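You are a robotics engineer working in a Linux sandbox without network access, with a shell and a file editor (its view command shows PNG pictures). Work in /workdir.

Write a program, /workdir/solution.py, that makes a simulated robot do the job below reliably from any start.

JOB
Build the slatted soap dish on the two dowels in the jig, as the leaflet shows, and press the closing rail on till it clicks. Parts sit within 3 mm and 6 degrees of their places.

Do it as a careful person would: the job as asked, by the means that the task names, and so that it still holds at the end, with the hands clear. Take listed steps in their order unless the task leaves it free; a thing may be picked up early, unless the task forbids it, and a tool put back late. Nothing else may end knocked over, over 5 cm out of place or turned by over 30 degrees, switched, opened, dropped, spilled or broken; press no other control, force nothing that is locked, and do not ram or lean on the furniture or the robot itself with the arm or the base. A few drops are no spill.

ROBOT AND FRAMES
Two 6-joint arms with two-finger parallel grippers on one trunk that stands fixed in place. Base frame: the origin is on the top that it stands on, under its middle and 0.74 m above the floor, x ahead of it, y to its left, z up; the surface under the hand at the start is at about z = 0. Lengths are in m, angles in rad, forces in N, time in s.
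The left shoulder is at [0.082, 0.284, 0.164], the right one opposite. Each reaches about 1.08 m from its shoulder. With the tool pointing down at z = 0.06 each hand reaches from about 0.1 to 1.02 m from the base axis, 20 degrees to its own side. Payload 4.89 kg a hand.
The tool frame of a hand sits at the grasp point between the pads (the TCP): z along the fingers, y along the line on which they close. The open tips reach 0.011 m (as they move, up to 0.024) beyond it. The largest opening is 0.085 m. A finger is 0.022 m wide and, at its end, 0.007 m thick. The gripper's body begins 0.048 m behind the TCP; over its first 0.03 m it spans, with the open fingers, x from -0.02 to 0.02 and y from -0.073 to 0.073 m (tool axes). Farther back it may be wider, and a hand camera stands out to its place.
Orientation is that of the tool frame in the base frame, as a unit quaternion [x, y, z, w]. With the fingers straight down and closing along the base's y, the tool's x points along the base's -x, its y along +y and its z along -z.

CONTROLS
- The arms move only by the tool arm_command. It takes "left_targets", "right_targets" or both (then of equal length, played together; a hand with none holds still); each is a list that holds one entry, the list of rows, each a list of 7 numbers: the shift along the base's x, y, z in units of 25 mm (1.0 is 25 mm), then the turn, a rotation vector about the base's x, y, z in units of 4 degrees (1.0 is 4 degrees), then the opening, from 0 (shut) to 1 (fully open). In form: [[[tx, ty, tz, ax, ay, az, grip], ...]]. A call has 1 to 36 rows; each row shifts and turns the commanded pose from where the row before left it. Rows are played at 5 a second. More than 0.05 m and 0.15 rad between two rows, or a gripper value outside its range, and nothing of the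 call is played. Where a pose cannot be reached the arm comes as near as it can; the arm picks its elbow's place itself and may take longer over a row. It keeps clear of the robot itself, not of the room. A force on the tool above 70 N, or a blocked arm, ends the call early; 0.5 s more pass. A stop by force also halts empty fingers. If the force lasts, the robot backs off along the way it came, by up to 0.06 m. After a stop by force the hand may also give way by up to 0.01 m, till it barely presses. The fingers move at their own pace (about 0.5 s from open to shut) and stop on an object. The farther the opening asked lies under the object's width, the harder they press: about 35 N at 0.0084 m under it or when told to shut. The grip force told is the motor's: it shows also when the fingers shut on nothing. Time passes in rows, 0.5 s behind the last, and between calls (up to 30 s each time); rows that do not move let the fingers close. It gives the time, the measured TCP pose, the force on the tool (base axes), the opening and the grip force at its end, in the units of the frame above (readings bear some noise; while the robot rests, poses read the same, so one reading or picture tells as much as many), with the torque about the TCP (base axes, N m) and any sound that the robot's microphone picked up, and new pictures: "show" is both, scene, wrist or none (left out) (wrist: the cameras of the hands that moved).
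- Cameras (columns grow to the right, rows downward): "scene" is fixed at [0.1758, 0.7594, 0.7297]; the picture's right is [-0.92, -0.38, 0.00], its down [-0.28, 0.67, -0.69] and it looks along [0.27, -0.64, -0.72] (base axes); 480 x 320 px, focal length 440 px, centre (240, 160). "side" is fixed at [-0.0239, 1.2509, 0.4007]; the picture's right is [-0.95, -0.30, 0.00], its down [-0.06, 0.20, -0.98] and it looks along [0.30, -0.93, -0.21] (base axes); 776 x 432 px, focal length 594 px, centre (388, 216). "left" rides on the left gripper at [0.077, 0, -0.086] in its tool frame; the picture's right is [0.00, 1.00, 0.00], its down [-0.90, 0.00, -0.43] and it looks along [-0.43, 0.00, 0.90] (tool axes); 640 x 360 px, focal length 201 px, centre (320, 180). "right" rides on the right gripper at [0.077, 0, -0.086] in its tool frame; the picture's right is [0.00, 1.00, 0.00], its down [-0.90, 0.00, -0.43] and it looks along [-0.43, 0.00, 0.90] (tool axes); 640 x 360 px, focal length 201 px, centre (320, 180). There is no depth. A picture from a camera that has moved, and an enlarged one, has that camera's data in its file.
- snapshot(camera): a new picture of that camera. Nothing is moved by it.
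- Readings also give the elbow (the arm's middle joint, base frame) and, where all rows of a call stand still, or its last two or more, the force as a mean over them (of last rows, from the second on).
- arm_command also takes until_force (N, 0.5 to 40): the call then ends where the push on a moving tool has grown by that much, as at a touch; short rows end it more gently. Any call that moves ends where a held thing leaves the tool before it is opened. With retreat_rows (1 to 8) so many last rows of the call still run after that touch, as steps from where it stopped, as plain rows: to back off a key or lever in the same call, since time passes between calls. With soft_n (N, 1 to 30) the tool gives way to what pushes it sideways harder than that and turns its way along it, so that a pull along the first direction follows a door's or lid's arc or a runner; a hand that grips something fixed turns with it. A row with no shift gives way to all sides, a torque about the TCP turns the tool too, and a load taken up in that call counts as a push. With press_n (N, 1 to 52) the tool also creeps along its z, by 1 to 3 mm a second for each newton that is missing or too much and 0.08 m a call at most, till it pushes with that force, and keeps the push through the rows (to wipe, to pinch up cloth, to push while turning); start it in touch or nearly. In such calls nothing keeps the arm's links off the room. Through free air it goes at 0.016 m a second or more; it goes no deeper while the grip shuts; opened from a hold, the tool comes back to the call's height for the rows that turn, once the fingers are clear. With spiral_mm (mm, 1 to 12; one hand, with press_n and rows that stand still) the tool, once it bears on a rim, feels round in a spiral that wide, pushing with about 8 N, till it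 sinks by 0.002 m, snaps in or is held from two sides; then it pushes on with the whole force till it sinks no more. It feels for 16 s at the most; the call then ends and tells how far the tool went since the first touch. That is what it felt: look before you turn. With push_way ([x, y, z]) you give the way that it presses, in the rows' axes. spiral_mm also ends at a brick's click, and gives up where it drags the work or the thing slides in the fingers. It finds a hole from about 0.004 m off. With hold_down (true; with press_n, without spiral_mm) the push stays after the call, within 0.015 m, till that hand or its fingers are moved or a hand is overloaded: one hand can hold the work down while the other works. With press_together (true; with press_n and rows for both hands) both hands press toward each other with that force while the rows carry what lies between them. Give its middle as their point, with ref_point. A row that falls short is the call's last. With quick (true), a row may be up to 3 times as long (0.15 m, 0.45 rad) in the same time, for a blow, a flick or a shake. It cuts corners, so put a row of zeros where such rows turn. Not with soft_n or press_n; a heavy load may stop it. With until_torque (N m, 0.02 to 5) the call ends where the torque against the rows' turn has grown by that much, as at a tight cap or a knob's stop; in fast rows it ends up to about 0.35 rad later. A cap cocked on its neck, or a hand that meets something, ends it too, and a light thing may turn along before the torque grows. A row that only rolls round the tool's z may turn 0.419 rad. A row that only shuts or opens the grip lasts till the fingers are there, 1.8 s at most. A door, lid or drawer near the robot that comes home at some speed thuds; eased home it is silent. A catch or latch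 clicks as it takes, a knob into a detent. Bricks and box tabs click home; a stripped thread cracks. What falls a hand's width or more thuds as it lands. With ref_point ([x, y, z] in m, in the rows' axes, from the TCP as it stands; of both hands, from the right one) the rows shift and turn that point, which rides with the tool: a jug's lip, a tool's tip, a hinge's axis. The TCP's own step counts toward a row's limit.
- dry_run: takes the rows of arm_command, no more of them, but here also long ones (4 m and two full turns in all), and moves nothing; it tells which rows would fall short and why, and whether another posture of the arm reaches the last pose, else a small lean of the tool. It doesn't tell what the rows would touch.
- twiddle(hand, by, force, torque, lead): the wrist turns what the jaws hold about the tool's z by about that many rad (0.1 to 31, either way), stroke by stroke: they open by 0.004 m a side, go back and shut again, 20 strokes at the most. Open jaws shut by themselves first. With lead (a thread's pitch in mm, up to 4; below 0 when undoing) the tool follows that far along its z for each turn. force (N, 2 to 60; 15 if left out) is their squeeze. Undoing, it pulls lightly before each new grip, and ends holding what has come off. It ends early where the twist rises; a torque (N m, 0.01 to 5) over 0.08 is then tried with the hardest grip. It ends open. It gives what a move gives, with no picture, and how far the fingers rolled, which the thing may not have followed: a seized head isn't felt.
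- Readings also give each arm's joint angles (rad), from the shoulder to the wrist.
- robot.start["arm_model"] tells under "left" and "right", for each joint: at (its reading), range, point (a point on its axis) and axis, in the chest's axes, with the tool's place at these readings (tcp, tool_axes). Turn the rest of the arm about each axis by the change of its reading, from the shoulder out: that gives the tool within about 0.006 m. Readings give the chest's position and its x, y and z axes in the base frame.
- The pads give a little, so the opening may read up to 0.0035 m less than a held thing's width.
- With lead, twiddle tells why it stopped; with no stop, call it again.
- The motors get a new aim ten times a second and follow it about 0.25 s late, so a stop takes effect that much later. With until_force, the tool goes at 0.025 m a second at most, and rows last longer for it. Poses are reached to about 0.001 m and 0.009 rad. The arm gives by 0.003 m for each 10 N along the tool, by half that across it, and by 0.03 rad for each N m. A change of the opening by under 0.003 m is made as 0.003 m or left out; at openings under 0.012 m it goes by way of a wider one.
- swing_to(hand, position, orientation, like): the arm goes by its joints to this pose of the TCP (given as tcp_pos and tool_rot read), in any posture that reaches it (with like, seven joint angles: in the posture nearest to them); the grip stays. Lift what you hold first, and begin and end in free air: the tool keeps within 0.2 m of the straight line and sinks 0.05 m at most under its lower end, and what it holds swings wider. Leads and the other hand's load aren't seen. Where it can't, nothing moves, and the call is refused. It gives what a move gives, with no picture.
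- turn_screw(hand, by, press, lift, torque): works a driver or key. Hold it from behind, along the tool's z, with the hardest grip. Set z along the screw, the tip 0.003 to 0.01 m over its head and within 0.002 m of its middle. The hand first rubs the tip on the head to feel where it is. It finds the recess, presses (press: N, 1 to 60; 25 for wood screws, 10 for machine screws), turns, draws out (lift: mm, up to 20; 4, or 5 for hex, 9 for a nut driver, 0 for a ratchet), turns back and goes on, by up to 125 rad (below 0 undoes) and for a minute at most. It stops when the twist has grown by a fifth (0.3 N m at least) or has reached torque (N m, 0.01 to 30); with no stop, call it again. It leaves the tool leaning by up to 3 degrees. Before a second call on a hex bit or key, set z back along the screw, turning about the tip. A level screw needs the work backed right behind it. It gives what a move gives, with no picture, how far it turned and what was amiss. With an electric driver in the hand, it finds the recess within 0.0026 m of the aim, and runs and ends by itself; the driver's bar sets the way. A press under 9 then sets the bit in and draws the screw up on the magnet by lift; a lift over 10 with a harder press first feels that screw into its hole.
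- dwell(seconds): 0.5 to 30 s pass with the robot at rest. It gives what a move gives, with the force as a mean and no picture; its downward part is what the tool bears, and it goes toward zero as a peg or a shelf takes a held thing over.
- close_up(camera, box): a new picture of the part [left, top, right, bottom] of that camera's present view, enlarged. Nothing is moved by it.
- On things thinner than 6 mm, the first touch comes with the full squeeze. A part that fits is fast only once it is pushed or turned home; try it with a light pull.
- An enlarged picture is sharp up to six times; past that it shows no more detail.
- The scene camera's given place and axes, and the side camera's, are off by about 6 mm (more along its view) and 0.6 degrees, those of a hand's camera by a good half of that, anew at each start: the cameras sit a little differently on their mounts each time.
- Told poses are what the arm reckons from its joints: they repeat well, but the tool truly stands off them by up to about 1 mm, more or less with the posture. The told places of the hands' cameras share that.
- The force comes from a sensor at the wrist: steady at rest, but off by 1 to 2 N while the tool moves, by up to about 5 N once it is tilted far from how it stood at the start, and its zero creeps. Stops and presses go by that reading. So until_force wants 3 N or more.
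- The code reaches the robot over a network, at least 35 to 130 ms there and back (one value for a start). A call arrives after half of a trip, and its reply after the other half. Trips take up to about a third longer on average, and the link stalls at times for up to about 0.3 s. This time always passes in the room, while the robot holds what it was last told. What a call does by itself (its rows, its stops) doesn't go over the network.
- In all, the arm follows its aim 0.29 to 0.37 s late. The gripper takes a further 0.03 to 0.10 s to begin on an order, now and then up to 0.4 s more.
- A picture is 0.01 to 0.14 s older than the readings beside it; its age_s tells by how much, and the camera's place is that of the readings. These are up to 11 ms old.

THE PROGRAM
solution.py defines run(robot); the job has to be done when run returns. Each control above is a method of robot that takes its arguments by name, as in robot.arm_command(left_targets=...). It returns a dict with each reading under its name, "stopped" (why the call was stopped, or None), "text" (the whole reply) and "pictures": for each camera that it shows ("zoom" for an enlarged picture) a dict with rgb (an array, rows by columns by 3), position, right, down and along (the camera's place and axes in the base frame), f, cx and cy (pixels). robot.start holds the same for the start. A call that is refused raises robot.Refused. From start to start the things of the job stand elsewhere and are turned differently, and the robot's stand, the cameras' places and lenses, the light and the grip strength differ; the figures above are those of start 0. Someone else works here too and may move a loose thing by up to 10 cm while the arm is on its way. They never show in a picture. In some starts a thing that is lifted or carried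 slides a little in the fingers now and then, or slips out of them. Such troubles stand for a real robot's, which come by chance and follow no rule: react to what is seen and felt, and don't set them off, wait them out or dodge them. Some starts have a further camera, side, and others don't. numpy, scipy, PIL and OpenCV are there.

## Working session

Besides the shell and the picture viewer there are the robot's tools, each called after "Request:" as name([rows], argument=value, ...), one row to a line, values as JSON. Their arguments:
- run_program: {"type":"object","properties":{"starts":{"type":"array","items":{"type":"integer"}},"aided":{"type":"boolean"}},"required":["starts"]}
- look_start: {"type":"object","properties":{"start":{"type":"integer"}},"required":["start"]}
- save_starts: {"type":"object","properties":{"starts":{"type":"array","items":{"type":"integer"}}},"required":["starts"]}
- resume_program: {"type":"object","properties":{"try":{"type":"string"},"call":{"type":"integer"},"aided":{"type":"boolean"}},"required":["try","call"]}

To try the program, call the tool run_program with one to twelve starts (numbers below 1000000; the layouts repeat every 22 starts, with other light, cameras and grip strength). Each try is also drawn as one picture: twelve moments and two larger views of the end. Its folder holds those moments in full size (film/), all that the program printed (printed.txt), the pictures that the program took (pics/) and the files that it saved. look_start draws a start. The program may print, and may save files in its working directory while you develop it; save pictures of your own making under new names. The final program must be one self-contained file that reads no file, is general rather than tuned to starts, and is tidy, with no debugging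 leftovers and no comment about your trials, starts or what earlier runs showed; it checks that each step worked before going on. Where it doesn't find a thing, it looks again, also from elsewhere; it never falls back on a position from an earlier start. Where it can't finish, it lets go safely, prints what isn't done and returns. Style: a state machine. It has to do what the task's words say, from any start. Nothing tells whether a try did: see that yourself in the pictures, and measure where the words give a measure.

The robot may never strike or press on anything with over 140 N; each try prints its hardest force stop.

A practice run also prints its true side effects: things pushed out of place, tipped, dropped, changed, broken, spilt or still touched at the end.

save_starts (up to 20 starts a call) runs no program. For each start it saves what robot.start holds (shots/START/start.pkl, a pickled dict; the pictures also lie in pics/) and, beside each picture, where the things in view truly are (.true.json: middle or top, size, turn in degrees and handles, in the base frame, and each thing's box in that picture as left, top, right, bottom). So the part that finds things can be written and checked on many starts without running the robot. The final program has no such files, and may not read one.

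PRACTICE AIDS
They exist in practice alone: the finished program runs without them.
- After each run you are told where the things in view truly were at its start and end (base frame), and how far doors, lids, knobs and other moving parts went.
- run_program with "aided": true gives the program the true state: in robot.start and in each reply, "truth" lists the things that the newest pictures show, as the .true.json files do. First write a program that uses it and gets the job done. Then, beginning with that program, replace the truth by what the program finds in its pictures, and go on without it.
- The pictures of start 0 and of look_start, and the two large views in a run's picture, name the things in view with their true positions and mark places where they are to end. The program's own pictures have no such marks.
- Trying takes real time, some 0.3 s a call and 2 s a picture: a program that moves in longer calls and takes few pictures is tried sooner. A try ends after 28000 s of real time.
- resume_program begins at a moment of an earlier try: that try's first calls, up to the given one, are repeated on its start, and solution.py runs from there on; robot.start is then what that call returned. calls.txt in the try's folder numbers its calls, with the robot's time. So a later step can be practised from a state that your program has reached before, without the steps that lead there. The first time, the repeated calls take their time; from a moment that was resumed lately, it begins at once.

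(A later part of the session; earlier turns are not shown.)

```bash
cd /workdir; cat src/a_head.py src/b_geom.py src/c_edges.py
```

```text
"""Builds the slatted soap dish on the two dowels in the jig."""
from dataclasses import dataclass, replace
from enum import Enum, auto
from functools import lru_cache

import cv2
import numpy as np
from scipy.ndimage import gaussian_filter1d, map_coordinates
from scipy.spatial.transform import Rotation

# The kit (m). The long axis of a bar is its x, its holes run along its z.
SIZE = {"ring": (0.016, 0.016, 0.010), "slat": (0.120, 0.019, 0.008), "rail": (0.120, 0.026, 0.012)}
LEAFLET_ORDER = ["ring", "ring", "slat"] * 4 + ["ring", "ring", "rail"]
BASE_TOP = 0.020
DOWEL_OFFSET = 0.040
DOWEL_RADIUS = 0.003
DOWEL_LENGTH = 0.091
DOWEL_TIP_RADIUS = 0.002
DOWEL_TAPER = 0.002
DOWEL_TOP = BASE_TOP + DOWEL_LENGTH
JIG_SIZE = (0.160, 0.060, 0.018)
JIG_TABS = (0.200, 0.024, 0.012)

# The robot; the hand in its tool frame.
ARM_BASE = np.array([0.06, 0.42, 0.0])
WRIST_OFFSET = 0.134
FULL_OPENING = 0.085
TIP_REACH = 0.024
PAD_HALF_WIDTH = 0.011
PALM = 0.048
SHIFT_UNIT, TURN_UNIT = 0.025, np.radians(4)
SHIFT_STEP, TURN_STEP = 0.001, 0.009
TRAVEL_Z, HIGH_Z = 0.150, 0.320
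CAMERA_AT = np.array([0.0769, 0.0, -0.0865])
CAMERA_AXES = np.array([[0.0, -0.90257, -0.43054], [1.0, 0.0, 0.0], [0.0, -0.43054, 0.90257]])
UP = np.array([0.0, 0.0, 1.0])


# ---------------------------------------------------------------- geometry

def turn(vector):
    """The rotation matrix of a rotation vector."""
    return cv2.Rodrigues(np.asarray(vector, float))[0]


def turn_between(new, old):
    """The rotation vector that carries one orientation into another."""
    return Rotation.from_matrix(new @ old.T).as_rotvec()


def heading(yaw):
    return np.array([np.cos(yaw), np.sin(yaw), 0.0])


def wrap(angle, centre=0.0, period=2 * np.pi):
    """The equivalent of an angle that lies nearest to centre."""
    return centre + (angle - centre + period / 2) % period - period / 2


def circle(radius, z, count=40):
    a = np.linspace(0, 2 * np.pi, count, endpoint=False)
    return np.column_stack([radius * np.cos(a), radius * np.sin(a), np.full(count, z)])


def box(size):
    return np.array([[x, y, z] for x in (-0.5, 0.5) for y in (-0.5, 0.5) for z in (-0.5, 0.5)]) * size


def solid(kind):
    """The corners of a part's convex shape, about its middle."""
    length, width, height = SIZE[kind]
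    if kind == "ring":
        return np.vstack([circle(width / 2, -height / 2), circle(width / 2, height / 2)])
    return box((length, width, height))


def base_solid():
    """What shows of the base rail above the jig, about the middle of its top."""
    height = BASE_TOP - JIG_SIZE[2]
    return box((*SIZE["rail"][:2], height)) - height / 2 * UP


def dowel_solid(side):
    """A dowel, about the middle of the base rail's top."""
    rims = [circle(DOWEL_RADIUS, 0.0), circle(DOWEL_RADIUS, DOWEL_LENGTH - DOWEL_TAPER),
            circle(DOWEL_TIP_RADIUS, DOWEL_LENGTH)]
    return np.vstack(rims) + [side * DOWEL_OFFSET, 0, 0]


def frame_corners():
    """The corners of the base rail and of both its dowels."""
    return np.vstack([base_solid(), dowel_solid(-1), dowel_solid(1)])


@dataclass
class Body:
    """A rigid thing and its pose in the base frame."""
    kind: str
    pos: np.ndarray
    rot: np.ndarray
    support: float = 0.0

    @property
    def yaw(self):
        """The heading of a bar, or of the hole of a ring that lies on its side."""
        axis = self.rot[:, 2 if self.kind == "ring" and self.is_tipped else 0]
        return np.arctan2(axis[1], axis[0])

    @property
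    def is_tipped(self):
        """Whether a ring lies on its side, or a bar on its edge."""
        return abs(self.rot[2, 2]) < 0.5

    @property
    def slopes(self):
        """Whether one end of a bar is clearly higher than the other."""
        return abs(self.rot[2, 0]) > 0.05

    @property
    def lies_level(self):
        """Whether a part lies flat on the table itself."""
        return self.top < SIZE[self.kind][2] + 0.001

    @property
    def bottom(self):
        return self.corners()[:, 2].min()

    @property
    def top(self):
        return self.corners()[:, 2].max()

    def place(self, points):
        return np.asarray(points) @ self.rot.T + self.pos

    def corners(self):
        return self.place(solid(self.kind))

    def spans(self, points, size):
        """Which points lie over or under a rectangle of some length and width about the body's middle."""
        return np.all(np.abs((points - self.pos) @ turn(self.yaw * UP))[..., :2] < np.divide(size[:2], 2), axis=-1)

    def raised(self, height):
        return replace(self, pos=self.pos + height * UP)

    def moved(self, step):
        """The body shifted by step[:3] and turned about its middle by step[3:]."""
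        return replace(self, pos=self.pos + step[:3], rot=turn(step[3:]) @ self.rot)


@dataclass
class Camera:
    """A pinhole camera; the columns of axes are the picture's right, down and along."""
    pos: np.ndarray
    axes: np.ndarray
    f: float
    centre: np.ndarray

    def corrected(self, mount):
        """The camera shifted by mount[:3] and turned by mount[3:], both in its own axes."""
        return replace(self, pos=self.pos + self.axes @ mount[:3], axes=self.axes @ turn(mount[3:]))

    def project(self, points):
        local = (np.asarray(points) - self.pos) @ self.axes
        return self.centre + self.f * local[..., :2] / np.maximum(local[..., 2:], 1e-3)

    def on_plane(self, pixels, z):
        """Where the lines of sight through the pixels meet the level plane at height z."""
        xy = (np.asarray(pixels, float) - self.centre) / self.f
        rays = np.concatenate([xy, np.ones_like(xy[..., :1])], -1) @ self.axes.T
        return self.pos + rays * (z - self.pos[2]) / np.minimum(rays[..., 2:], -1e-3)

    def scale(self, point):
        """Pixels to the metre at a point."""
        return self.f / max((point - self.pos) @ self.axes[:, 2], 1e-3)


# ---------------------------------------------------------------- outlines in pictures

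class View:
    """A picture, white-balanced on its grey surfaces, with the camera that took it."""

    def __init__(self, picture, mount):
        axes = np.column_stack([picture["right"], picture["down"], picture["along"]])
        self.told = Camera(np.array(picture["position"], float), Rotation.from_matrix(axes).as_matrix(),
                           picture["f"], np.array([picture["cx"], picture["cy"]]) - 0.5)
        self.camera = self.told.corrected(mount)
        rgb = cv2.GaussianBlur(picture["rgb"].astype(np.float32), (0, 0), 0.7)
        sample = rgb[::4, ::4].reshape(-1, 3)
        grey = sample[(np.ptp(sample, axis=1) < 0.25 * sample.max(1)) & (sample.min(1) > 50)]
        white = np.median(grey, axis=0) if len(grey) > 100 else np.full(3, 128.0, np.float32)
        self.rgb = rgb / white
        red, green, blue = cv2.split(self.rgb)
        self.warmth = (red - blue) / (red + green + blue + 0.15)
        self.darkness = -0.25 * np.log(red + 0.25)
        self.yellowness = (green - blue) / np.maximum(red - blue, 0.02)

    def contrast(self, kind):
        """An image in which a thing of this kind is brighter than what lies round it."""
        if kind == "ring":
            return self.darkness + 2 * np.minimum(self.warmth, 0.1)
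        return self.warmth * np.clip((self.yellowness - 0.25) / 0.17, 0, 1) if kind == "slat" else self.warmth

    def contains(self, pixels, margin=0.0):
        high = np.array(self.rgb.shape[1::-1]) - 1 - margin
        return np.all((pixels >= margin) & (pixels <= high), axis=-1)


def sample(image, pixels):
    return map_coordinates(np.asarray(image, np.float32), [pixels[..., 1], pixels[..., 0]], order=1, mode="nearest")


def hull_of(pixels):
    return cv2.convexHull(pixels.astype(np.float32), returnPoints=False)[:, 0]


def covered(pixels, corners, margin=0.0):
    """Which pixels lie within the convex hull of some corner pixels, widened by a margin."""
    hull = corners[hull_of(corners)]
    sides = np.roll(hull, -1, 0) - hull
    normals = np.column_stack([sides[:, 1], -sides[:, 0]]) / (np.linalg.norm(sides, axis=1)[:, None] + 1e-9)
    return np.all(pixels @ normals.T - np.sum(hull * normals, 1) < margin, axis=-1)


def silhouette(camera, body, corners):
    """Evenly spaced points (body frame) on a convex solid's outline, and its outward normals in the picture."""
    pixels = camera.project(body.place(corners))
    first = hull_of(pixels)
    second = np.roll(first, -1)
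    sides = pixels[second] - pixels[first]
    lengths = np.linalg.norm(sides, axis=1) + 1e-9
    ends = np.cumsum(lengths)
    count = int(np.clip(ends[-1] / 2.5, 24, 300))
    along = (np.arange(count) + 0.5) / count * ends[-1]
    side = np.searchsorted(ends, along)
    share = (1 - (ends[side] - along) / lengths[side])[:, None]
    normals = np.column_stack([sides[side, 1], -sides[side, 0]]) / lengths[side, None]
    return corners[first[side]] * (1 - share) + corners[second[side]] * share, normals


@dataclass
class Edges:
    """Points of a body's outline, each with the edge that was found for it in a picture."""
    points: np.ndarray
    normals: np.ndarray
    found: np.ndarray
    clear: np.ndarray

    def misfit(self, camera, body, halo):
        """How far the outline lies outside the edges (m), given how far blur makes the thing seem to reach."""
        gaps = np.sum((camera.project(body.place(self.points)) - self.found) * self.normals, 1)
        return gaps / camera.scale(body.pos) + halo


def find_edges(image, camera, body, points, normals, reach):
    """Looks along each normal, as far as reach (m), for the step from the thing to its background."""
    pixels = camera.project(body.place(points))
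    span = max(reach * camera.scale(body.pos), 2.0)
    offsets = np.arange(-np.ceil(span) - 3, np.ceil(span) + 3.1, 0.5)
    lines = pixels[:, None] + offsets[None, :, None] * normals[:, None]
    tangents = normals[:, None, ::-1] * [1, -1]
    profiles = np.mean([sample(image, lines + t * tangents) for t in (-1.2, 0.0, 1.2)], axis=0)
    slopes = -2 * gaussian_filter1d(profiles, 1.6, axis=1, order=1, mode="nearest")
    preference = np.where(np.abs(offsets) <= span, 1 - 0.5 * (offsets / span) ** 2, 0)
    best = np.clip(np.argmax(slopes * preference, axis=1), 1, len(offsets) - 2)
    before, peak, after = (slopes[np.arange(len(best)), best + k] for k in (-1, 0, 1))
    shift = np.clip(0.5 * (before - after) / np.minimum(before - 2 * peak + after, -1e-9), -1, 1)
    found = pixels + (offsets[best] + 0.5 * shift)[:, None] * normals
    return Edges(points, normals, found, peak > 0.008)


def solve(residuals, count, tolerance, prior):
    """Robust least squares over count small parameters, which prior (1 / their spread) holds near zero."""
    x = np.zeros(count)
    base = residuals(x)
    jacobian = np.column_stack([(residuals(step) - base) / 1e-5 for step in np.eye(count) * 1e-5])
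    for _ in range(5):
        gaps = base + jacobian @ x
        weights = 1 / (1 + (gaps / tolerance) ** 2) ** 2 / tolerance ** 2
        normal = jacobian.T @ (jacobian * weights[:, None]) + np.diag(np.square(prior))
        x = -np.linalg.solve(normal, jacobian.T @ (weights * base))
    return x


def trace_part(view, part, reach, shown=None):
    """The edges of a part; shown tells which points (base frame) nothing hides."""
    points, normals = silhouette(view.camera, part, solid(part.kind))
    keep = view.contains(view.camera.project(part.place(points)), 2)
    if shown is not None:
        keep &= shown(part.place(points))
    return find_edges(view.contrast(part.kind), view.camera, part, points[keep], normals[keep], reach)


def trace_jig(view, jig, reach):
    """The edges of the base rail and its dowels."""
    camera = view.camera
    solids = [base_solid(), dowel_solid(-1), dowel_solid(1)]
    margin = 0.002 * camera.scale(jig.pos)
    points, normals = [], []
    for corners in solids:
        rim, outward = silhouette(camera, jig, corners)
        pixels = camera.project(jig.place(rim))
        keep = view.contains(pixels, 2)
        for other in solids:
            if other is not corners:
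                keep &= ~covered(pixels, camera.project(jig.place(other)), margin)
        points.append(rim[keep])
        normals.append(outward[keep])
    return find_edges(view.warmth, camera, jig, np.vstack(points), np.vstack(normals), reach)


def fit(body, views, trace, freedom, reaches):
    """Fits a body's pose to its edges in the views.

    The rows of freedom are the motions (shift, turn) that are open to it, each as large as
    it is likely to be. The result's support is the share of its outline that the edges bear out.
    """
    freedom = np.asarray(freedom, float)
    sizes = np.linalg.norm(freedom, axis=1)
    ways = freedom / sizes[:, None]
    pixel = 1 / min(view.camera.scale(body.pos) for view in views)
    for reach in reaches:
        edges = [(view.camera, trace(view, body, reach)) for view in views]
        if sum(e.clear.sum() for _, e in edges) < 10:
            return replace(body, support=0.0)

        def residuals(x):
            trial = body.moved(x[1:] @ ways)
            return np.concatenate([e.misfit(camera, trial, x[0])[e.clear] for camera, e in edges])

        step = solve(residuals, len(ways) + 1, max(reach / 2.5, 0.6 * pixel), 1 / np.append(0.6 * pixel, sizes))
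        body, halo = body.moved(step[1:] @ ways), np.clip(step[0], -max(0.0005, 0.5 * pixel), 1.6 * pixel)
    near = [e.clear & (np.abs(e.misfit(camera, body, halo)) < max(0.0004, pixel)) for camera, e in edges]
    return replace(body, support=float(np.concatenate(near).mean()))


ANY_WAY = np.diag([0.01, 0.01, 0.01, 0.05, 0.05, 0.2])
UPRIGHT = ANY_WAY[[0, 1, 2, 5]]
ON_TABLE = ANY_WAY[[0, 1, 5]]
LEANING = np.diag([0.01, 0.01, 0.01, 0.2, 0.2, 0.2])


def calibrate(views, jig):
    """Finds how the camera sits on its mount, and the jig's pose, from views of the jig from several sides."""
    seen = []
    for view in views:
        own = fit(jig, [view], trace_jig, UPRIGHT, (0.012, 0.008, 0.004, 0.002))
        own = fit(own, [view], trace_jig, ANY_WAY, (0.002, 0.001, 0.0007))
        if own.support > 0.6:
            seen.append((view.told, trace_jig(view, own, 0.0007)))
    if len(seen) < 5:
        return np.zeros(6), replace(jig, support=0.0)
    mount, halo = np.zeros(6), 0.0
    for tolerance in (0.01, 0.003, 0.001, 0.0005, 0.0004):

        def residuals(x):
            trial = jig.moved(x[6:12])
            return np.concatenate([e.misfit(told.corrected(mount + x[:6]), trial, halo + x[12])[e.clear]
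                                   for told, e in seen])

        step = solve(residuals, 13, tolerance, np.full(13, 20.0))
        mount, jig, halo = mount + step[:6], jig.moved(step[6:12]), halo + step[12]
    return mount, replace(jig, support=float(np.mean(np.abs(residuals(np.zeros(13))) < 0.0005)))
```

```bash
cd /workdir; cat src/d_find.py
```

```text
# ---------------------------------------------------------------- finding things on the table

CELL = 0.002
GRID = np.stack(np.meshgrid(np.arange(-0.25, 0.9, CELL), np.arange(-0.55, 0.8, CELL)), -1)
FLAT = np.eye(3)
ON_EDGE = turn([np.pi / 2, 0, 0])


def cells(points):
    """The grid's columns and rows under some points."""
    nearest = np.round((points[:, :2] - GRID[0, 0]) / CELL)
    return tuple(np.clip(nearest, 0, np.array(GRID.shape[1::-1]) - 1).astype(np.int32).T)


def disc(radius):
    return cv2.getStructuringElement(cv2.MORPH_ELLIPSE, (2 * round(radius / CELL) + 1,) * 2)


def from_above(view, z, *images):
    """Lays images of a view onto the grid, as if all in them were at height z; unseen cells are 0."""
    pixels = view.camera.project(np.dstack([GRID, np.full(GRID.shape[:2], z)])).astype(np.float32)
    return [cv2.remap(image.astype(np.float32), pixels, None, cv2.INTER_LINEAR) for image in images]


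def hull_mask(view, solids):
    """The pixels that some convex solids cover."""
    mask = np.zeros(view.warmth.shape, np.uint8)
    for corners in solids:
        cv2.fillConvexPoly(mask, cv2.convexHull(np.round(view.camera.project(corners)).astype(np.int32)), 1)
    return mask > 0


def bare_table(view):
    """The pixels of the wide, smooth, grey areas of a picture, but for those as bright as paper."""
    level = np.log(cv2.GaussianBlur(view.rgb.mean(2), (0, 0), 1.0) + 0.1)
    smooth = (np.hypot(*np.gradient(level)) < 0.02) & (np.abs(cv2.GaussianBlur(view.warmth, (0, 0), 1.0)) < 0.035)
    smooth = cv2.morphologyEx(smooth.astype(np.uint8), cv2.MORPH_OPEN, np.ones((3, 3)))
    _, labels, stats, _ = cv2.connectedComponentsWithStats(smooth, connectivity=4)
    areas = stats[:, cv2.CC_STAT_AREA]
    brightness = np.bincount(labels.ravel(), view.rgb[..., 1].ravel()) / np.maximum(areas, 1)
    areas = np.where((np.abs(brightness - 1) < 0.4) & (np.arange(len(areas)) > 0), areas, 0)
    is_table = (areas > 0.2 * areas.max()) & (brightness < 1.2 * brightness[areas.argmax()])
    return cv2.dilate(is_table[labels].astype(np.uint8), np.ones((5, 5))) > 0


def wood(view, kind):
    """The pixels that have the colour of a slat or of a rail."""
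    if kind == "slat":
        return (view.warmth > 0.09) & (view.yellowness > 0.42)
    return (view.warmth > 0.16) & (view.yellowness < 0.42)


def resting(kind, xy, yaw, floor=0.0, lie=FLAT):
    """A part that lies on a level surface."""
    rot = turn(yaw * UP) @ lie
    return Body(kind, np.array([*xy[:2], floor - (solid(kind) @ rot[2]).min()]), rot, 1.0)


def ring_seeds(view, floor):
    """Rings where a picture shows small, dark brown spots."""
    blue, warmth, seen = from_above(view, floor + 0.005, view.rgb[..., 2], view.warmth, np.ones(view.warmth.shape))
    core = disc(0.006) / disc(0.006).sum()
    around = disc(0.018) - np.pad(disc(0.014), 2)
    behind = cv2.filter2D(blue, -1, around) / np.maximum(cv2.filter2D(seen, -1, around), 1e-3)
    shade = cv2.filter2D(blue, -1, core) / np.maximum(behind, 1e-3)
    warmth = cv2.filter2D(warmth, -1, core)
    shade[(cv2.erode(seen, disc(0.010)) < 1) | (warmth < 0.03) | (warmth > 0.18)] = 1.0
    return [resting("ring", xy, 0.0, floor) for xy in GRID[(shade < 0.7) & (shade == cv2.erode(shade, disc(0.010)))]]


def bar_seeds(view, kind, floor, shown=True, least=0.7):
    """Bars where a patch of their colour is as long as they are, or at least that share of it."""
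    length, width, height = SIZE[kind]
    area = length * width / CELL ** 2
    mask = (from_above(view, floor + height / 2, wood(view, kind) & shown)[0] > 0.5).astype(np.uint8)
    _, labels, stats, _ = cv2.connectedComponentsWithStats(mask)
    seeds = []
    for label in np.flatnonzero(np.abs(stats[:, cv2.CC_STAT_AREA] / area - 2.0) < 1.7):
        points = GRID[labels == label]
        while len(points) > 0.3 * area:
            options = []
            for yaw in np.linspace(0, np.pi, 60, endpoint=False):
                local = points @ turn(yaw * UP)[:2, :2]
                across = np.linspace(local[:, 1].min(), local[:, 1].max(), 40)
                weights = np.exp(-2 * ((local[:, 1] - across[:, None]) / width) ** 2).sum(1)
                options.append((weights.max(), yaw, np.abs(local[:, 1] - across[weights.argmax()]) < 0.8 * width))
            _, yaw, taken = max(options, key=lambda option: option[0])
            way = heading(yaw)[:2]
            hidden = length - np.ptp(points[taken] @ way)
            if -0.35 * length < hidden < (1 - least) * length:
                shifts = (-hidden / 2, hidden / 2) if hidden > 0.015 else (0.0,)
                seeds += [resting(kind, points[taken].mean(0) + shift * way, yaw, floor) for shift in shifts]
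            points = points[~taken]
    return seeds


def leaning(view, bar, end, rise):
    """A bar that a picture would show along the same line, but with one end (1 or -1) raised."""
    half = SIZE[bar.kind][0] / 2
    low, high = bar.place([[-end * half, 0, 0], [end * half, 0, 0]])
    x, y, z = view.camera.on_plane(view.camera.project(high), low[2] + rise) - low
    rot = turn(np.arctan2(y, x) * UP) @ turn([0, -np.arctan2(z, np.hypot(x, y)), 0])
    return Body(bar.kind, low + half * rot[:, 0], rot)


def has_colour(view, part):
    """Whether the picture shows the part's colour within its outline."""
    inside = view.camera.project(part.place(np.vstack([0.75 * solid(part.kind), 0.55 * solid(part.kind)])))
    if part.kind == "ring":
        warmth, blue = (np.median(sample(image, inside)) for image in (view.warmth, view.rgb[..., 2]))
        return 0.035 < warmth < 0.19 and blue < 0.9
    return sample(wood(view, part.kind), inside).mean() > 0.45


def identify(view, guess):
    """Fits a part that lies about where it is guessed: flat, else tipped over, else leaning. None if there is none."""
    kind, floor = guess.kind, max(guess.bottom, 0.0)
    flat = resting(kind, guess.pos, guess.yaw, floor)
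    yaws = guess.yaw + np.arange(4 if kind == "ring" else 1) * np.pi / 4
    lies = [(0.0, flat, ON_TABLE)] + [(0.15, resting(kind, guess.pos, yaw, floor, ON_EDGE), ON_TABLE) for yaw in yaws]
    if kind != "ring":
        seeds = [guess] + [leaning(view, flat, end, rise) for end in (-1, 1) for rise in (0.02, 0.05)]
        lies += [(0.2, seed, LEANING) for seed in seeds]
    best, best_score = None, 0.0
    for handicap, seed, freedom in lies:
        if best_score < 1 - handicap:
            part = fit(seed, [view], trace_part, freedom, (0.010, 0.007, 0.004, 0.002, 0.001))
            if freedom is LEANING and abs(part.bottom) < 0.012:
                part.pos = view.camera.on_plane(view.camera.project(part.pos), part.pos[2] - part.bottom)
            if part.support > max(0.55, best_score + handicap) and part.bottom > -0.001 and has_colour(view, part):
                best, best_score = part, part.support - handicap
    return best


def table_around(view, table, body, corners, gap):
    """The share of the points at some distance round a solid's outline that are seen to be bare table."""
    points, normals = silhouette(view.camera, body, corners)
    pixels = view.camera.project(body.place(points)) + normals * gap * view.camera.scale(body.pos)
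    return np.mean(sample(table, pixels) * view.contains(pixels))


def rings_on(view, body, size, floor):
    """The rings that lie on a level rectangle about a body's middle."""
    rings = [identify(view, seed) for seed in ring_seeds(view, floor) if body.spans(seed.pos, size)]
    return [ring for ring in rings if ring and ring.support > 0.6]


def evidence_needed(part, was_clear):
    """Less is asked of a bar that lies level, and of a part in a place where nothing else can be."""
    if part.kind != "ring" and part.lies_level:
        return 1.35 if was_clear else 1.95
    return 1.7 if was_clear else 2.2


def find_parts(view, table, is_clear, built):
    """The loose parts that a picture shows whole, told by their outline and by the bare table round them."""
    shown = ~hull_mask(view, built)
    seeds = [seed for seed in ring_seeds(view, 0.0) if sample(shown, view.camera.project([seed.pos]))[0]]
    parts = []
    for seed in seeds + bar_seeds(view, "slat", 0.0, shown) + bar_seeds(view, "rail", 0.0, shown):
        part = identify(view, seed) if table_around(view, table, seed, solid(seed.kind), 0.010) > 0.15 else None
        if part is None or not view.contains(view.camera.project(part.corners()), 1).all():
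            continue
        evidence = 1.5 * part.support + table_around(view, table, part, solid(part.kind), 0.010)
        if evidence > evidence_needed(part, is_clear(part.corners()).mean() > 0.5):
            parts.append(part)
    bars = [part for part in parts if part.kind != "ring" and part.lies_level]
    parts = [part for part in parts
             if part.kind != "ring" or not any(bar.spans(part.pos, SIZE[bar.kind]) for bar in bars)]
    return parts + [ring for bar in bars for ring in rings_on(view, bar, SIZE[bar.kind], bar.top)]


def find_strays(view, kind, jig, stack):
    """The parts of a kind that lie on or against the jig, or on the stack in it."""
    if kind == "ring":
        rings = rings_on(view, jig, JIG_SIZE, JIG_SIZE[2]) + rings_on(view, jig, SIZE["rail"], stack[:, 2].max())
        dowels = jig.place([[side * DOWEL_OFFSET, 0, 0] for side in (-1, 1)])
        return [ring for ring in rings if np.linalg.norm((dowels - ring.pos)[:, :2], axis=1).min() > 0.009]
    seeds = [seed for floor in (0.0, JIG_SIZE[2], stack[:, 2].max())
             for seed in bar_seeds(view, kind, floor, ~hull_mask(view, [stack]), 0.35)
             if jig.spans(seed.pos, JIG_SIZE if floor else (0.32, 0.2))]
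    bars = [identify(view, seed) for seed in seeds]
    return [bar for bar in bars if bar and not jig.spans(bar.corners(), np.add(SIZE["rail"], 0.016)).all()]


def find_jigs(view, table):
    """The rails that a picture shows sunk in a jig, with two dowels standing in them."""
    jigs = []
    for seed in bar_seeds(view, "rail", BASE_TOP - SIZE["rail"][2] / 2):
        jig = Body("jig", seed.pos, turn(wrap(seed.yaw, -np.pi / 2, np.pi) * UP))
        is_whole = view.contains(view.camera.project(jig.place(frame_corners()))).all()
        if is_whole and table_around(view, table, jig, base_solid(), 0.008) < 0.35:
            jigs.append(fit(jig, [view], trace_jig, ON_TABLE, (0.008, 0.004, 0.002)))
    return [jig for jig in jigs if jig.support > 0.5]


def most_borne_out(jigs):
    """Of the sightings of a jig, the one that most others agree with."""
    def agreement(jig):
        return jig.support + sum(other.support for other in jigs if np.linalg.norm(other.pos - jig.pos) < 0.012)

    return max(jigs, key=agreement, default=None)


def tint_at(view, ring):
    """How strongly brown a picture is on the near side of a ring's place: a ring is dull beside slats and rails."""
    wall = ring.place(np.vstack([circle(0.0062, z) for z in (-0.001, 0.003)]))
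    near = wall[(wall - ring.pos)[:, :2] @ (view.camera.pos - ring.pos)[:2] > 0]
    return np.median(sample(view.rgb[..., 0] - view.rgb[..., 2], view.camera.project(near)))


def is_same(part, other):
    """Whether two sightings are of one part."""
    if part.kind == "ring":
        return other.kind == "ring" and np.linalg.norm(other.pos - part.pos) < 0.014
    is_parallel = abs(wrap(other.yaw - part.yaw, 0.0, np.pi)) < 0.35
    return other.kind == part.kind and is_parallel and part.spans(other.pos, (0.1, 0.026))


def distinct(parts):
    """Of sightings of the same part, the best one."""
    kept = []
    for part in sorted(parts, key=lambda part: -part.support):
        if not any(is_same(part, other) for other in kept):
            kept.append(part)
    return kept
```

```bash
cd /workdir; cat src/e_hand.py src/f_room.py
```

```text
# ---------------------------------------------------------------- the arm

class Setback(Exception):
    """A step that did not go as planned."""


@dataclass
class Pose:
    """A pose of the tool. At yaw 0 its camera is on the robot's side; pitch leans the hand toward its heading."""
    pos: np.ndarray
    yaw: float = 0.0
    pitch: float = 0.0

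    @property
    def rot(self):
        return turn(self.yaw * UP) @ np.diag([-1.0, 1.0, -1.0]) @ turn([0, self.pitch, 0])

    @property
    def neutral_yaw(self):
        """The yaw at which the wrist's last joint is in the middle of its range."""
        x, y, _ = self.pos - 0.25 * self.rot[:, 2] - ARM_BASE
        return np.arctan2(y, x) + np.arcsin(min(WRIST_OFFSET / np.hypot(x, y), 0.9))

    @property
    def radius(self):
        return np.linalg.norm((self.pos - ARM_BASE)[:2])

    def unwound(self):
        """The same pose, with its yaw told within the wrist's range."""
        return replace(self, yaw=wrap(self.yaw, self.neutral_yaw))

    def outside(self, radius):
        """The nearest pose that is at least this far from the axis of the arm's base."""
        return self.shifted((self.pos - ARM_BASE) * [1, 1, 0] * max(radius / self.radius - 1, 0))

    def at_height(self, z):
        return replace(self, pos=np.array([*self.pos[:2], z]))

    def shifted(self, shift):
        return replace(self, pos=self.pos + shift)

    def place(self, points):
        return points @ self.rot.T + self.pos


def route(start, goal):
    """Poses that lead from start to goal, straight but for a bend round the arm's base."""
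    count = 1 + int(np.linalg.norm(goal.pos - start.pos) / 0.06 + abs(goal.yaw - start.yaw) / 1.0)
    ends = [[*pose.pos, pose.yaw, pose.pitch, min(pose.radius, 0.3)] for pose in (start, goal)]
    stops = np.linspace(*ends, count + 1)[1:]
    return [Pose(np.array(pos), yaw, pitch).outside(radius) for *pos, yaw, pitch, radius in stops]


class Hand:
    """One arm with its gripper and its camera."""

    def __init__(self, robot, side):
        self.robot = robot
        self.side = side
        self.mount = np.zeros(6)
        self.offset = np.zeros(3)
        self.heard_click = False
        self.note(robot.start)
        self.opening = min(self.width, FULL_OPENING)

    def note(self, reading):
        self.reading = reading
        self.heard_click |= any(line.startswith("heard") and ("snap" in line or "click" in line)
                                for line in reading.get("text", "").splitlines())
        self.pos = reading[f"{self.side}_tcp_pos"] + self.offset
        self.rot = Rotation.from_quat(reading[f"{self.side}_tool_rot"]).as_matrix()

    @property
    def width(self):
        return self.reading[f"{self.side}_grip_width"]

    @property
    def force(self):
        return np.array(self.reading[f"{self.side}_force"], float)

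    @property
    def pose(self):
        rot = self.rot
        return Pose(self.pos, np.arctan2(-rot[0, 1], rot[1, 1]), np.arctan2(rot[2, 0], -rot[2, 2])).unwound()

    def row(self, shift=(0, 0, 0), spin=(0, 0, 0)):
        return [float(v) for v in (*np.divide(shift, SHIFT_UNIT), *np.divide(spin, TURN_UNIT),
                                   self.opening / FULL_OPENING)]

    def rows(self, poses, stride, twist=0.13):
        """Rows that lead through the poses, none longer than stride (m) or twist (rad)."""
        pos, rot, rows = self.pos, self.rot, []
        for pose in poses:
            shift, spin = pose.pos - pos, turn_between(pose.rot, rot)
            count = int(np.ceil(max(np.linalg.norm(shift) / stride, np.linalg.norm(spin) / twist, 1)))
            rows += [self.row(shift / count, spin / count)] * count
            pos, rot = pose.pos, pose.rot
        return rows

    def play(self, rows, **options):
        """Plays rows and tells why they were stopped, or None."""
        for first in range(0, len(rows), 36):
            targets = {f"{self.side}_targets": [rows[first:first + 36]]}
            self.note(self.robot.arm_command(**targets, show="none", **options))
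            if self.reading["stopped"]:
                return self.reading["stopped"]
        return None

    def can_reach(self, poses):
        reply = self.robot.dry_run(**{f"{self.side}_targets": [self.rows(poses, 1.0, 3.0)]})
        return reply["text"].startswith("every row is in reach")

    def move(self, *poses):
        """Moves through free air."""
        goal = poses[-1]
        for way in (poses, [goal]):
            stopped = self.play(self.rows(way, 0.04))
            if stopped:
                raise Setback(stopped)
            if np.linalg.norm(goal.pos - self.pos) < 0.005 and np.linalg.norm(turn_between(goal.rot, self.rot)) < 0.05:
                return
        raise Setback("the arm fell short of its goal")

    def feel(self, shift, force, stride=0.005):
        """Shifts slowly and tells whether something resisted with the given force before the end."""
        count = int(np.ceil(np.linalg.norm(shift) / stride)) or 1
        stopped = self.play([self.row(shift / count)] * count, until_force=force)
        if stopped and "force" not in stopped:
            raise Setback(stopped)
        return bool(stopped)

    def settle(self, pos, rot):
        """Takes out what is left of the way to a pose, in the whole steps by which the arm's aim moves."""
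        for share in (1.0, 0.85, 0.75):
            axes = self.rot
            shift = (pos - self.pos) @ axes / SHIFT_STEP
            shift = np.round(shift) * (np.abs(shift) * share > [0.5, 0.5, 1.0]) * SHIFT_STEP
            spin = turn_between(rot, axes) @ axes / TURN_STEP
            spin = np.round(spin) * (np.abs(spin) * share > [1.0, 1.0, 0.5]) * TURN_STEP
            if not shift.any() and not spin.any():
                return
            count = 1 + int(max(np.linalg.norm(shift) / 0.02, np.linalg.norm(spin) / 0.1))
            stopped = self.play([self.row(axes @ shift / count, axes @ spin / count)] * count + [self.row()])
            if stopped:
                raise Setback(stopped)

    def set_opening(self, opening):
        self.opening = min(opening, FULL_OPENING)
        self.play([self.row()] * 2)

    def picture(self, frame):
        """An enlarged picture. Its camera's pose also renews the tool's, so that both are in one frame."""
        reply = self.robot.close_up(camera=self.side, box=[float(edge) for edge in frame])
        view = View(reply["pictures"]["zoom"], self.mount)
        self.rot = Rotation.from_matrix(view.told.axes @ CAMERA_AXES.T).as_matrix()
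        self.pos = view.told.pos - self.rot @ CAMERA_AT
        self.offset += 0.2 * (self.pos - self.reading[f"{self.side}_tcp_pos"] - self.offset)
        return view

    def look(self, points, margin):
        """A view, as enlarged as it can be, of some points with a margin (m) round them."""
        camera = Camera(self.pos + self.rot @ CAMERA_AT, self.rot @ CAMERA_AXES, 200.0, np.array([320.0, 180.0]))
        camera = camera.corrected(self.mount)
        pixels = camera.project(points)
        half = np.ptp(pixels, axis=0) / 2 + margin * max(camera.scale(point) for point in points) + 3
        half = camera.centre * np.clip((half / camera.centre).max(), 1 / 6, 1)
        middle = np.clip((pixels.min(0) + pixels.max(0)) / 2, half, 2 * camera.centre - half)
        return self.picture([*(middle - half), *(middle + half)])

    def into_tool_frame(self, body):
        return replace(body, pos=(body.pos - self.pos) @ self.rot, rot=self.rot.T @ body.rot)

    def into_base_frame(self, body):
        return replace(body, pos=self.pos + self.rot @ body.pos, rot=self.rot @ body.rot)


# ---------------------------------------------------------------- room for the hand

def block(low, high, spacing=0.008):
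    """Points that fill a box."""
    axes = [np.linspace(a, b, int(np.ceil((b - a) / spacing)) + 1) for a, b in zip(low, high)]
    return np.stack(np.meshgrid(*axes), -1).reshape(-1, 3)


@lru_cache(maxsize=None)
def hand_shape(opening):
    """Points on the fingers, body, camera and wrist of the hand, in its tool frame."""
    pad, half = PAD_HALF_WIDTH, opening / 2
    finger = np.vstack([block((-pad, half, 0.004), (pad, half + 0.007, TIP_REACH), 0.005),
                        block((-pad, half, -0.018), (pad, half + 0.016, 0.004)),
                        block((-0.016, half, -PALM), (0.016, half + 0.032, -0.018))])
    body = block((-0.020, -0.070, -0.078), (0.020, 0.070, -PALM))
    wrist = [circle(radius, -0.078) for radius in (0.024, 0.031, 0.038)]
    wrist += [circle(0.045 if z > -0.17 else 0.062, z) for z in np.arange(-0.078, -0.32, -0.008)]
    return np.vstack([finger, finger * [1, -1, 1], body, block(CAMERA_AT - 0.026, CAMERA_AT + 0.026), *wrist])


def jig_solids(jig, height):
    """The jig's body and tabs, the stack as far as it is built to a height, the next two rings and the dowels."""
    def standing(length, width, top, along=0.0):
        return jig.place(box((length, width, top)) + [along, 0.0, top / 2 - BASE_TOP])

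    length, width, _ = SIZE["rail" if height < BASE_TOP + 0.001 else "slat"]
    stack = np.vstack([standing(length, width, height), jig.place(base_solid())])
    posts = [standing(side, side, top, along) for along in (-DOWEL_OFFSET, DOWEL_OFFSET)
             for side, top in ((SIZE["ring"][0], height + SIZE["ring"][2]), (3 * DOWEL_RADIUS, DOWEL_TOP))]
    return [standing(*JIG_SIZE), standing(*JIG_TABS), stack, *posts]


def run_lengths(mask):
    """For each cell of a mask, for how many cells in a row it has been set, counted along x."""
    total = np.cumsum(mask, axis=1)
    return total - np.maximum.accumulate(total * ~mask, axis=1)


class Room:
    """What stands on the table besides the kit.

    Whatever is not seen to be clear counts as a steep hill. Where it is deep enough to be a
    leaflet on its stand, it counts as a ramp with sheer sides that rises away from the robot.
    A ramp stays for as long as its foot does, since the table may show under it from the side.
    """

    MARGINS = (0.002, 0.006, 0.012, 0.020)

    def __init__(self):
        self.clear = np.zeros(GRID.shape[:2], bool)
        self.robot = (np.linalg.norm(GRID - ARM_BASE[:2], axis=2) < 0.2) | (np.linalg.norm(GRID, axis=2) < 0.13)
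        self.ramps = np.zeros(GRID.shape[:2], int)
        self.hills = None
        self.levels = []

    def note(self, views, tables, solids):
        """Marks as clear what the views show as bare table or as one of the given solids."""
        for view, table in zip(views, tables):
            table, known = from_above(view, 0.0, table, hull_mask(view, solids))
            self.clear |= (table > 0.5) | (cv2.dilate(known, disc(0.012)) > 0.5)
        clutter = cv2.morphologyEx((~self.clear & ~self.robot).astype(np.uint8), cv2.MORPH_OPEN, disc(0.004))
        feet = np.minimum(np.arange(clutter.shape[1]) - self.ramps + 3, clutter.shape[1] - 1)
        is_deep = cv2.morphologyEx(clutter, cv2.MORPH_OPEN, np.ones((1, round(0.15 / CELL)))) > 0
        self.ramps = np.maximum(run_lengths(is_deep), self.ramps * np.take_along_axis(clutter, feet, axis=1))
        depth = np.maximum(cv2.distanceTransform(clutter, cv2.DIST_L2, 3), self.ramps) * CELL
        self.hills = np.where(depth > 0, np.minimum(0.03 + 1.7 * depth, 0.28), -1.0).astype(np.float32)

    def is_clear(self, points):
        """Which points are on or over table that was seen to be clear."""
        return self.clear[cells(points)[::-1]]

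    def furnish(self, solids):
        """Builds the height map from the hills and the given solids, widened by each of the margins."""
        heights = np.full_like(self.hills, -1.0)
        for corners in sorted(solids, key=lambda corners: corners[:, 2].max()):
            footprint = cv2.convexHull(np.column_stack(cells(corners)))
            cv2.fillConvexPoly(heights, footprint, float(corners[:, 2].max()))
        self.levels = [cv2.dilate(np.maximum(heights, self.hills), disc(margin)) for margin in self.MARGINS]

    def clearance(self, points):
        """How many of the margins the points keep."""
        under = cells(points)[::-1]
        return sum(bool(np.all(points[:, 2] > level[under] + margin / 3))
                   for level, margin in zip(self.levels, self.MARGINS))

    def way(self, start, goal, shape):
        """A route that is clear for a shape: direct, else along the robot's side of the table, else over the top."""
        near, far = sorted((start, goal), key=lambda pose: pose.pos[0])
        corner = far.shifted([near.pos[0] - far.pos[0], 0, 0]).outside(near.radius)
        for via in ([], [corner], [pose.at_height(max(pose.pos[2], HIGH_Z)) for pose in (start, goal)]):
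            stops = [start, *via, goal]
            poses = [pose for leg in zip(stops, stops[1:]) for pose in route(*leg)]
            if all(self.clearance(pose.place(shape)) for pose in poses[:-1]):
                break
        return poses


@dataclass
class Grasp:
    """A way to take a part: the hand's yaw and pitch, and how far ahead of the part's middle the pads close."""
    part: Body
    yaw: float
    pitch: float = 0.0
    offset: float = 0.0

    @property
    def width(self):
        return np.ptp(self.part.corners() @ heading(self.yaw + np.pi / 2))

    @property
    def opening(self):
        return round(self.width + 0.013, 3)

    @property
    def is_square(self):
        """Whether the part can go onto the dowels as it is held."""
        return self.part.lies_level and self.pitch == 0 and abs(self.offset) < 0.012

    @property
    def awkwardness(self):
        part = self.part
        cost = 4 * (not self.is_square) + 3 * abs(self.pitch) + 4 * abs(self.offset) / SIZE[part.kind][0]
        if part.kind == "ring":
            return cost + 3 * part.is_tipped * abs(np.sin(self.yaw - part.yaw))
        return cost + 200 * self.offset * part.rot[2, 0] * np.cos(self.yaw - part.yaw)

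    @property
    def pose(self):
        """The pose in which the pads' lower corners are just above what the part lies on."""
        pose = Pose(self.part.pos + self.offset * heading(self.yaw), self.yaw, self.pitch)
        pose = pose.at_height(max(self.part.bottom, 0.0) + 0.002 + PAD_HALF_WIDTH * abs(np.sin(self.pitch)))
        return pose.shifted(-TIP_REACH * pose.rot[:, 2]).unwound()

    def needs(self):
        """The points at which the hand needs room."""
        return self.pose.place(hand_shape(self.opening))

    def following(self, part):
        """The same grasp on the part as it is now seen."""
        turned = 0.0 if part.kind == "ring" else wrap(part.yaw - self.part.yaw, 0.0, np.pi)
        return replace(self, part=part, yaw=self.yaw + turned)


@dataclass
class Drag(Grasp):
    """A way to draw a part sideways, with the shut fingertips on its top, out of a place too tight to grasp it in."""
    along: float = 0.0
    opening = 0.0
    is_square = False

    @property
    def awkwardness(self):
        return 12 + 200 * abs(self.offset) + 50 * abs(self.along)

    @property
    def pose(self):
        pose = Pose(self.part.place([self.along, 0, 0]) + self.offset * heading(self.yaw), self.yaw)
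        return pose.at_height(self.part.top + TIP_REACH).unwound()

    @property
    def pull(self):
        return 0.03 * np.sign(self.offset) * heading(self.yaw)

    def needs(self):
        return np.vstack([super().needs(), super().needs() + self.pull])


def way_in(pose):
    """The poses through which the hand comes down to a pose on the table; it looks from the last of them."""
    if pose.pitch == 0:
        return [pose.at_height(TRAVEL_Z)]
    near = pose.shifted(0.03 * UP - 0.05 * pose.rot[:, 2])
    return [near.outside(0.3).at_height(TRAVEL_Z + 0.01), near]


def grasps_on(part):
    """All the ways of getting at a part that the wrist's range allows."""
    if part.kind == "ring":
        yaws = np.arange(24) * np.pi / 12
        drags = [Drag(part, yaw, 0, offset) for yaw in yaws for offset in (0.007, -0.007, 0.012, -0.012)]
        ways = [(0, 0.0), (0, 0.0075), (0.15, 0.0), (-0.15, 0.0), (0.15, 0.0075), (-0.15, -0.0075)]
        ways += [(pitch, -0.0055 * np.sign(pitch)) for pitch in (0.15, -0.15, 0.3, -0.3, 0.5, 0.75)]
    else:
        yaws = part.yaw, part.yaw + np.pi
        drags = [Drag(part, yaw + np.pi / 2, 0, offset, along) for yaw in yaws
                 for offset in (0.006, -0.006, 0.011, -0.011) for along in (0.0, 0.02, -0.02, 0.04, -0.04)]
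        ways = [(0, offset) for offset in (0.0, 0.009, -0.009, 0.04, -0.04, 0.055, -0.055)]
        ways += [(0.3, 0.04), (0.5, 0.04), (0.75, 0.04), (0.75, 0.052), (1.0, 0.052), (1.2, 0.052)]
    grasps = [Grasp(part, yaw, pitch, offset) for yaw in yaws for pitch, offset in ways]
    return [grasp for grasp in grasps + drags if is_within_range(grasp.pose)]


def cheapest(options, count=150):
    """The choices of some (cost, choice) pairs that are possible at all, the cheapest first."""
    return [choice for cost, choice in sorted(options, key=lambda option: option[0])[:count] if np.isfinite(cost)]


def is_within_range(pose):
    """A quick test of the wrist's turn and of its distance from the arm's base."""
    wrist = pose.shifted(-0.2 * pose.rot[:, 2])
    return abs(pose.yaw - pose.neutral_yaw) < 2.8 and 0.23 < wrist.radius < 0.8
```

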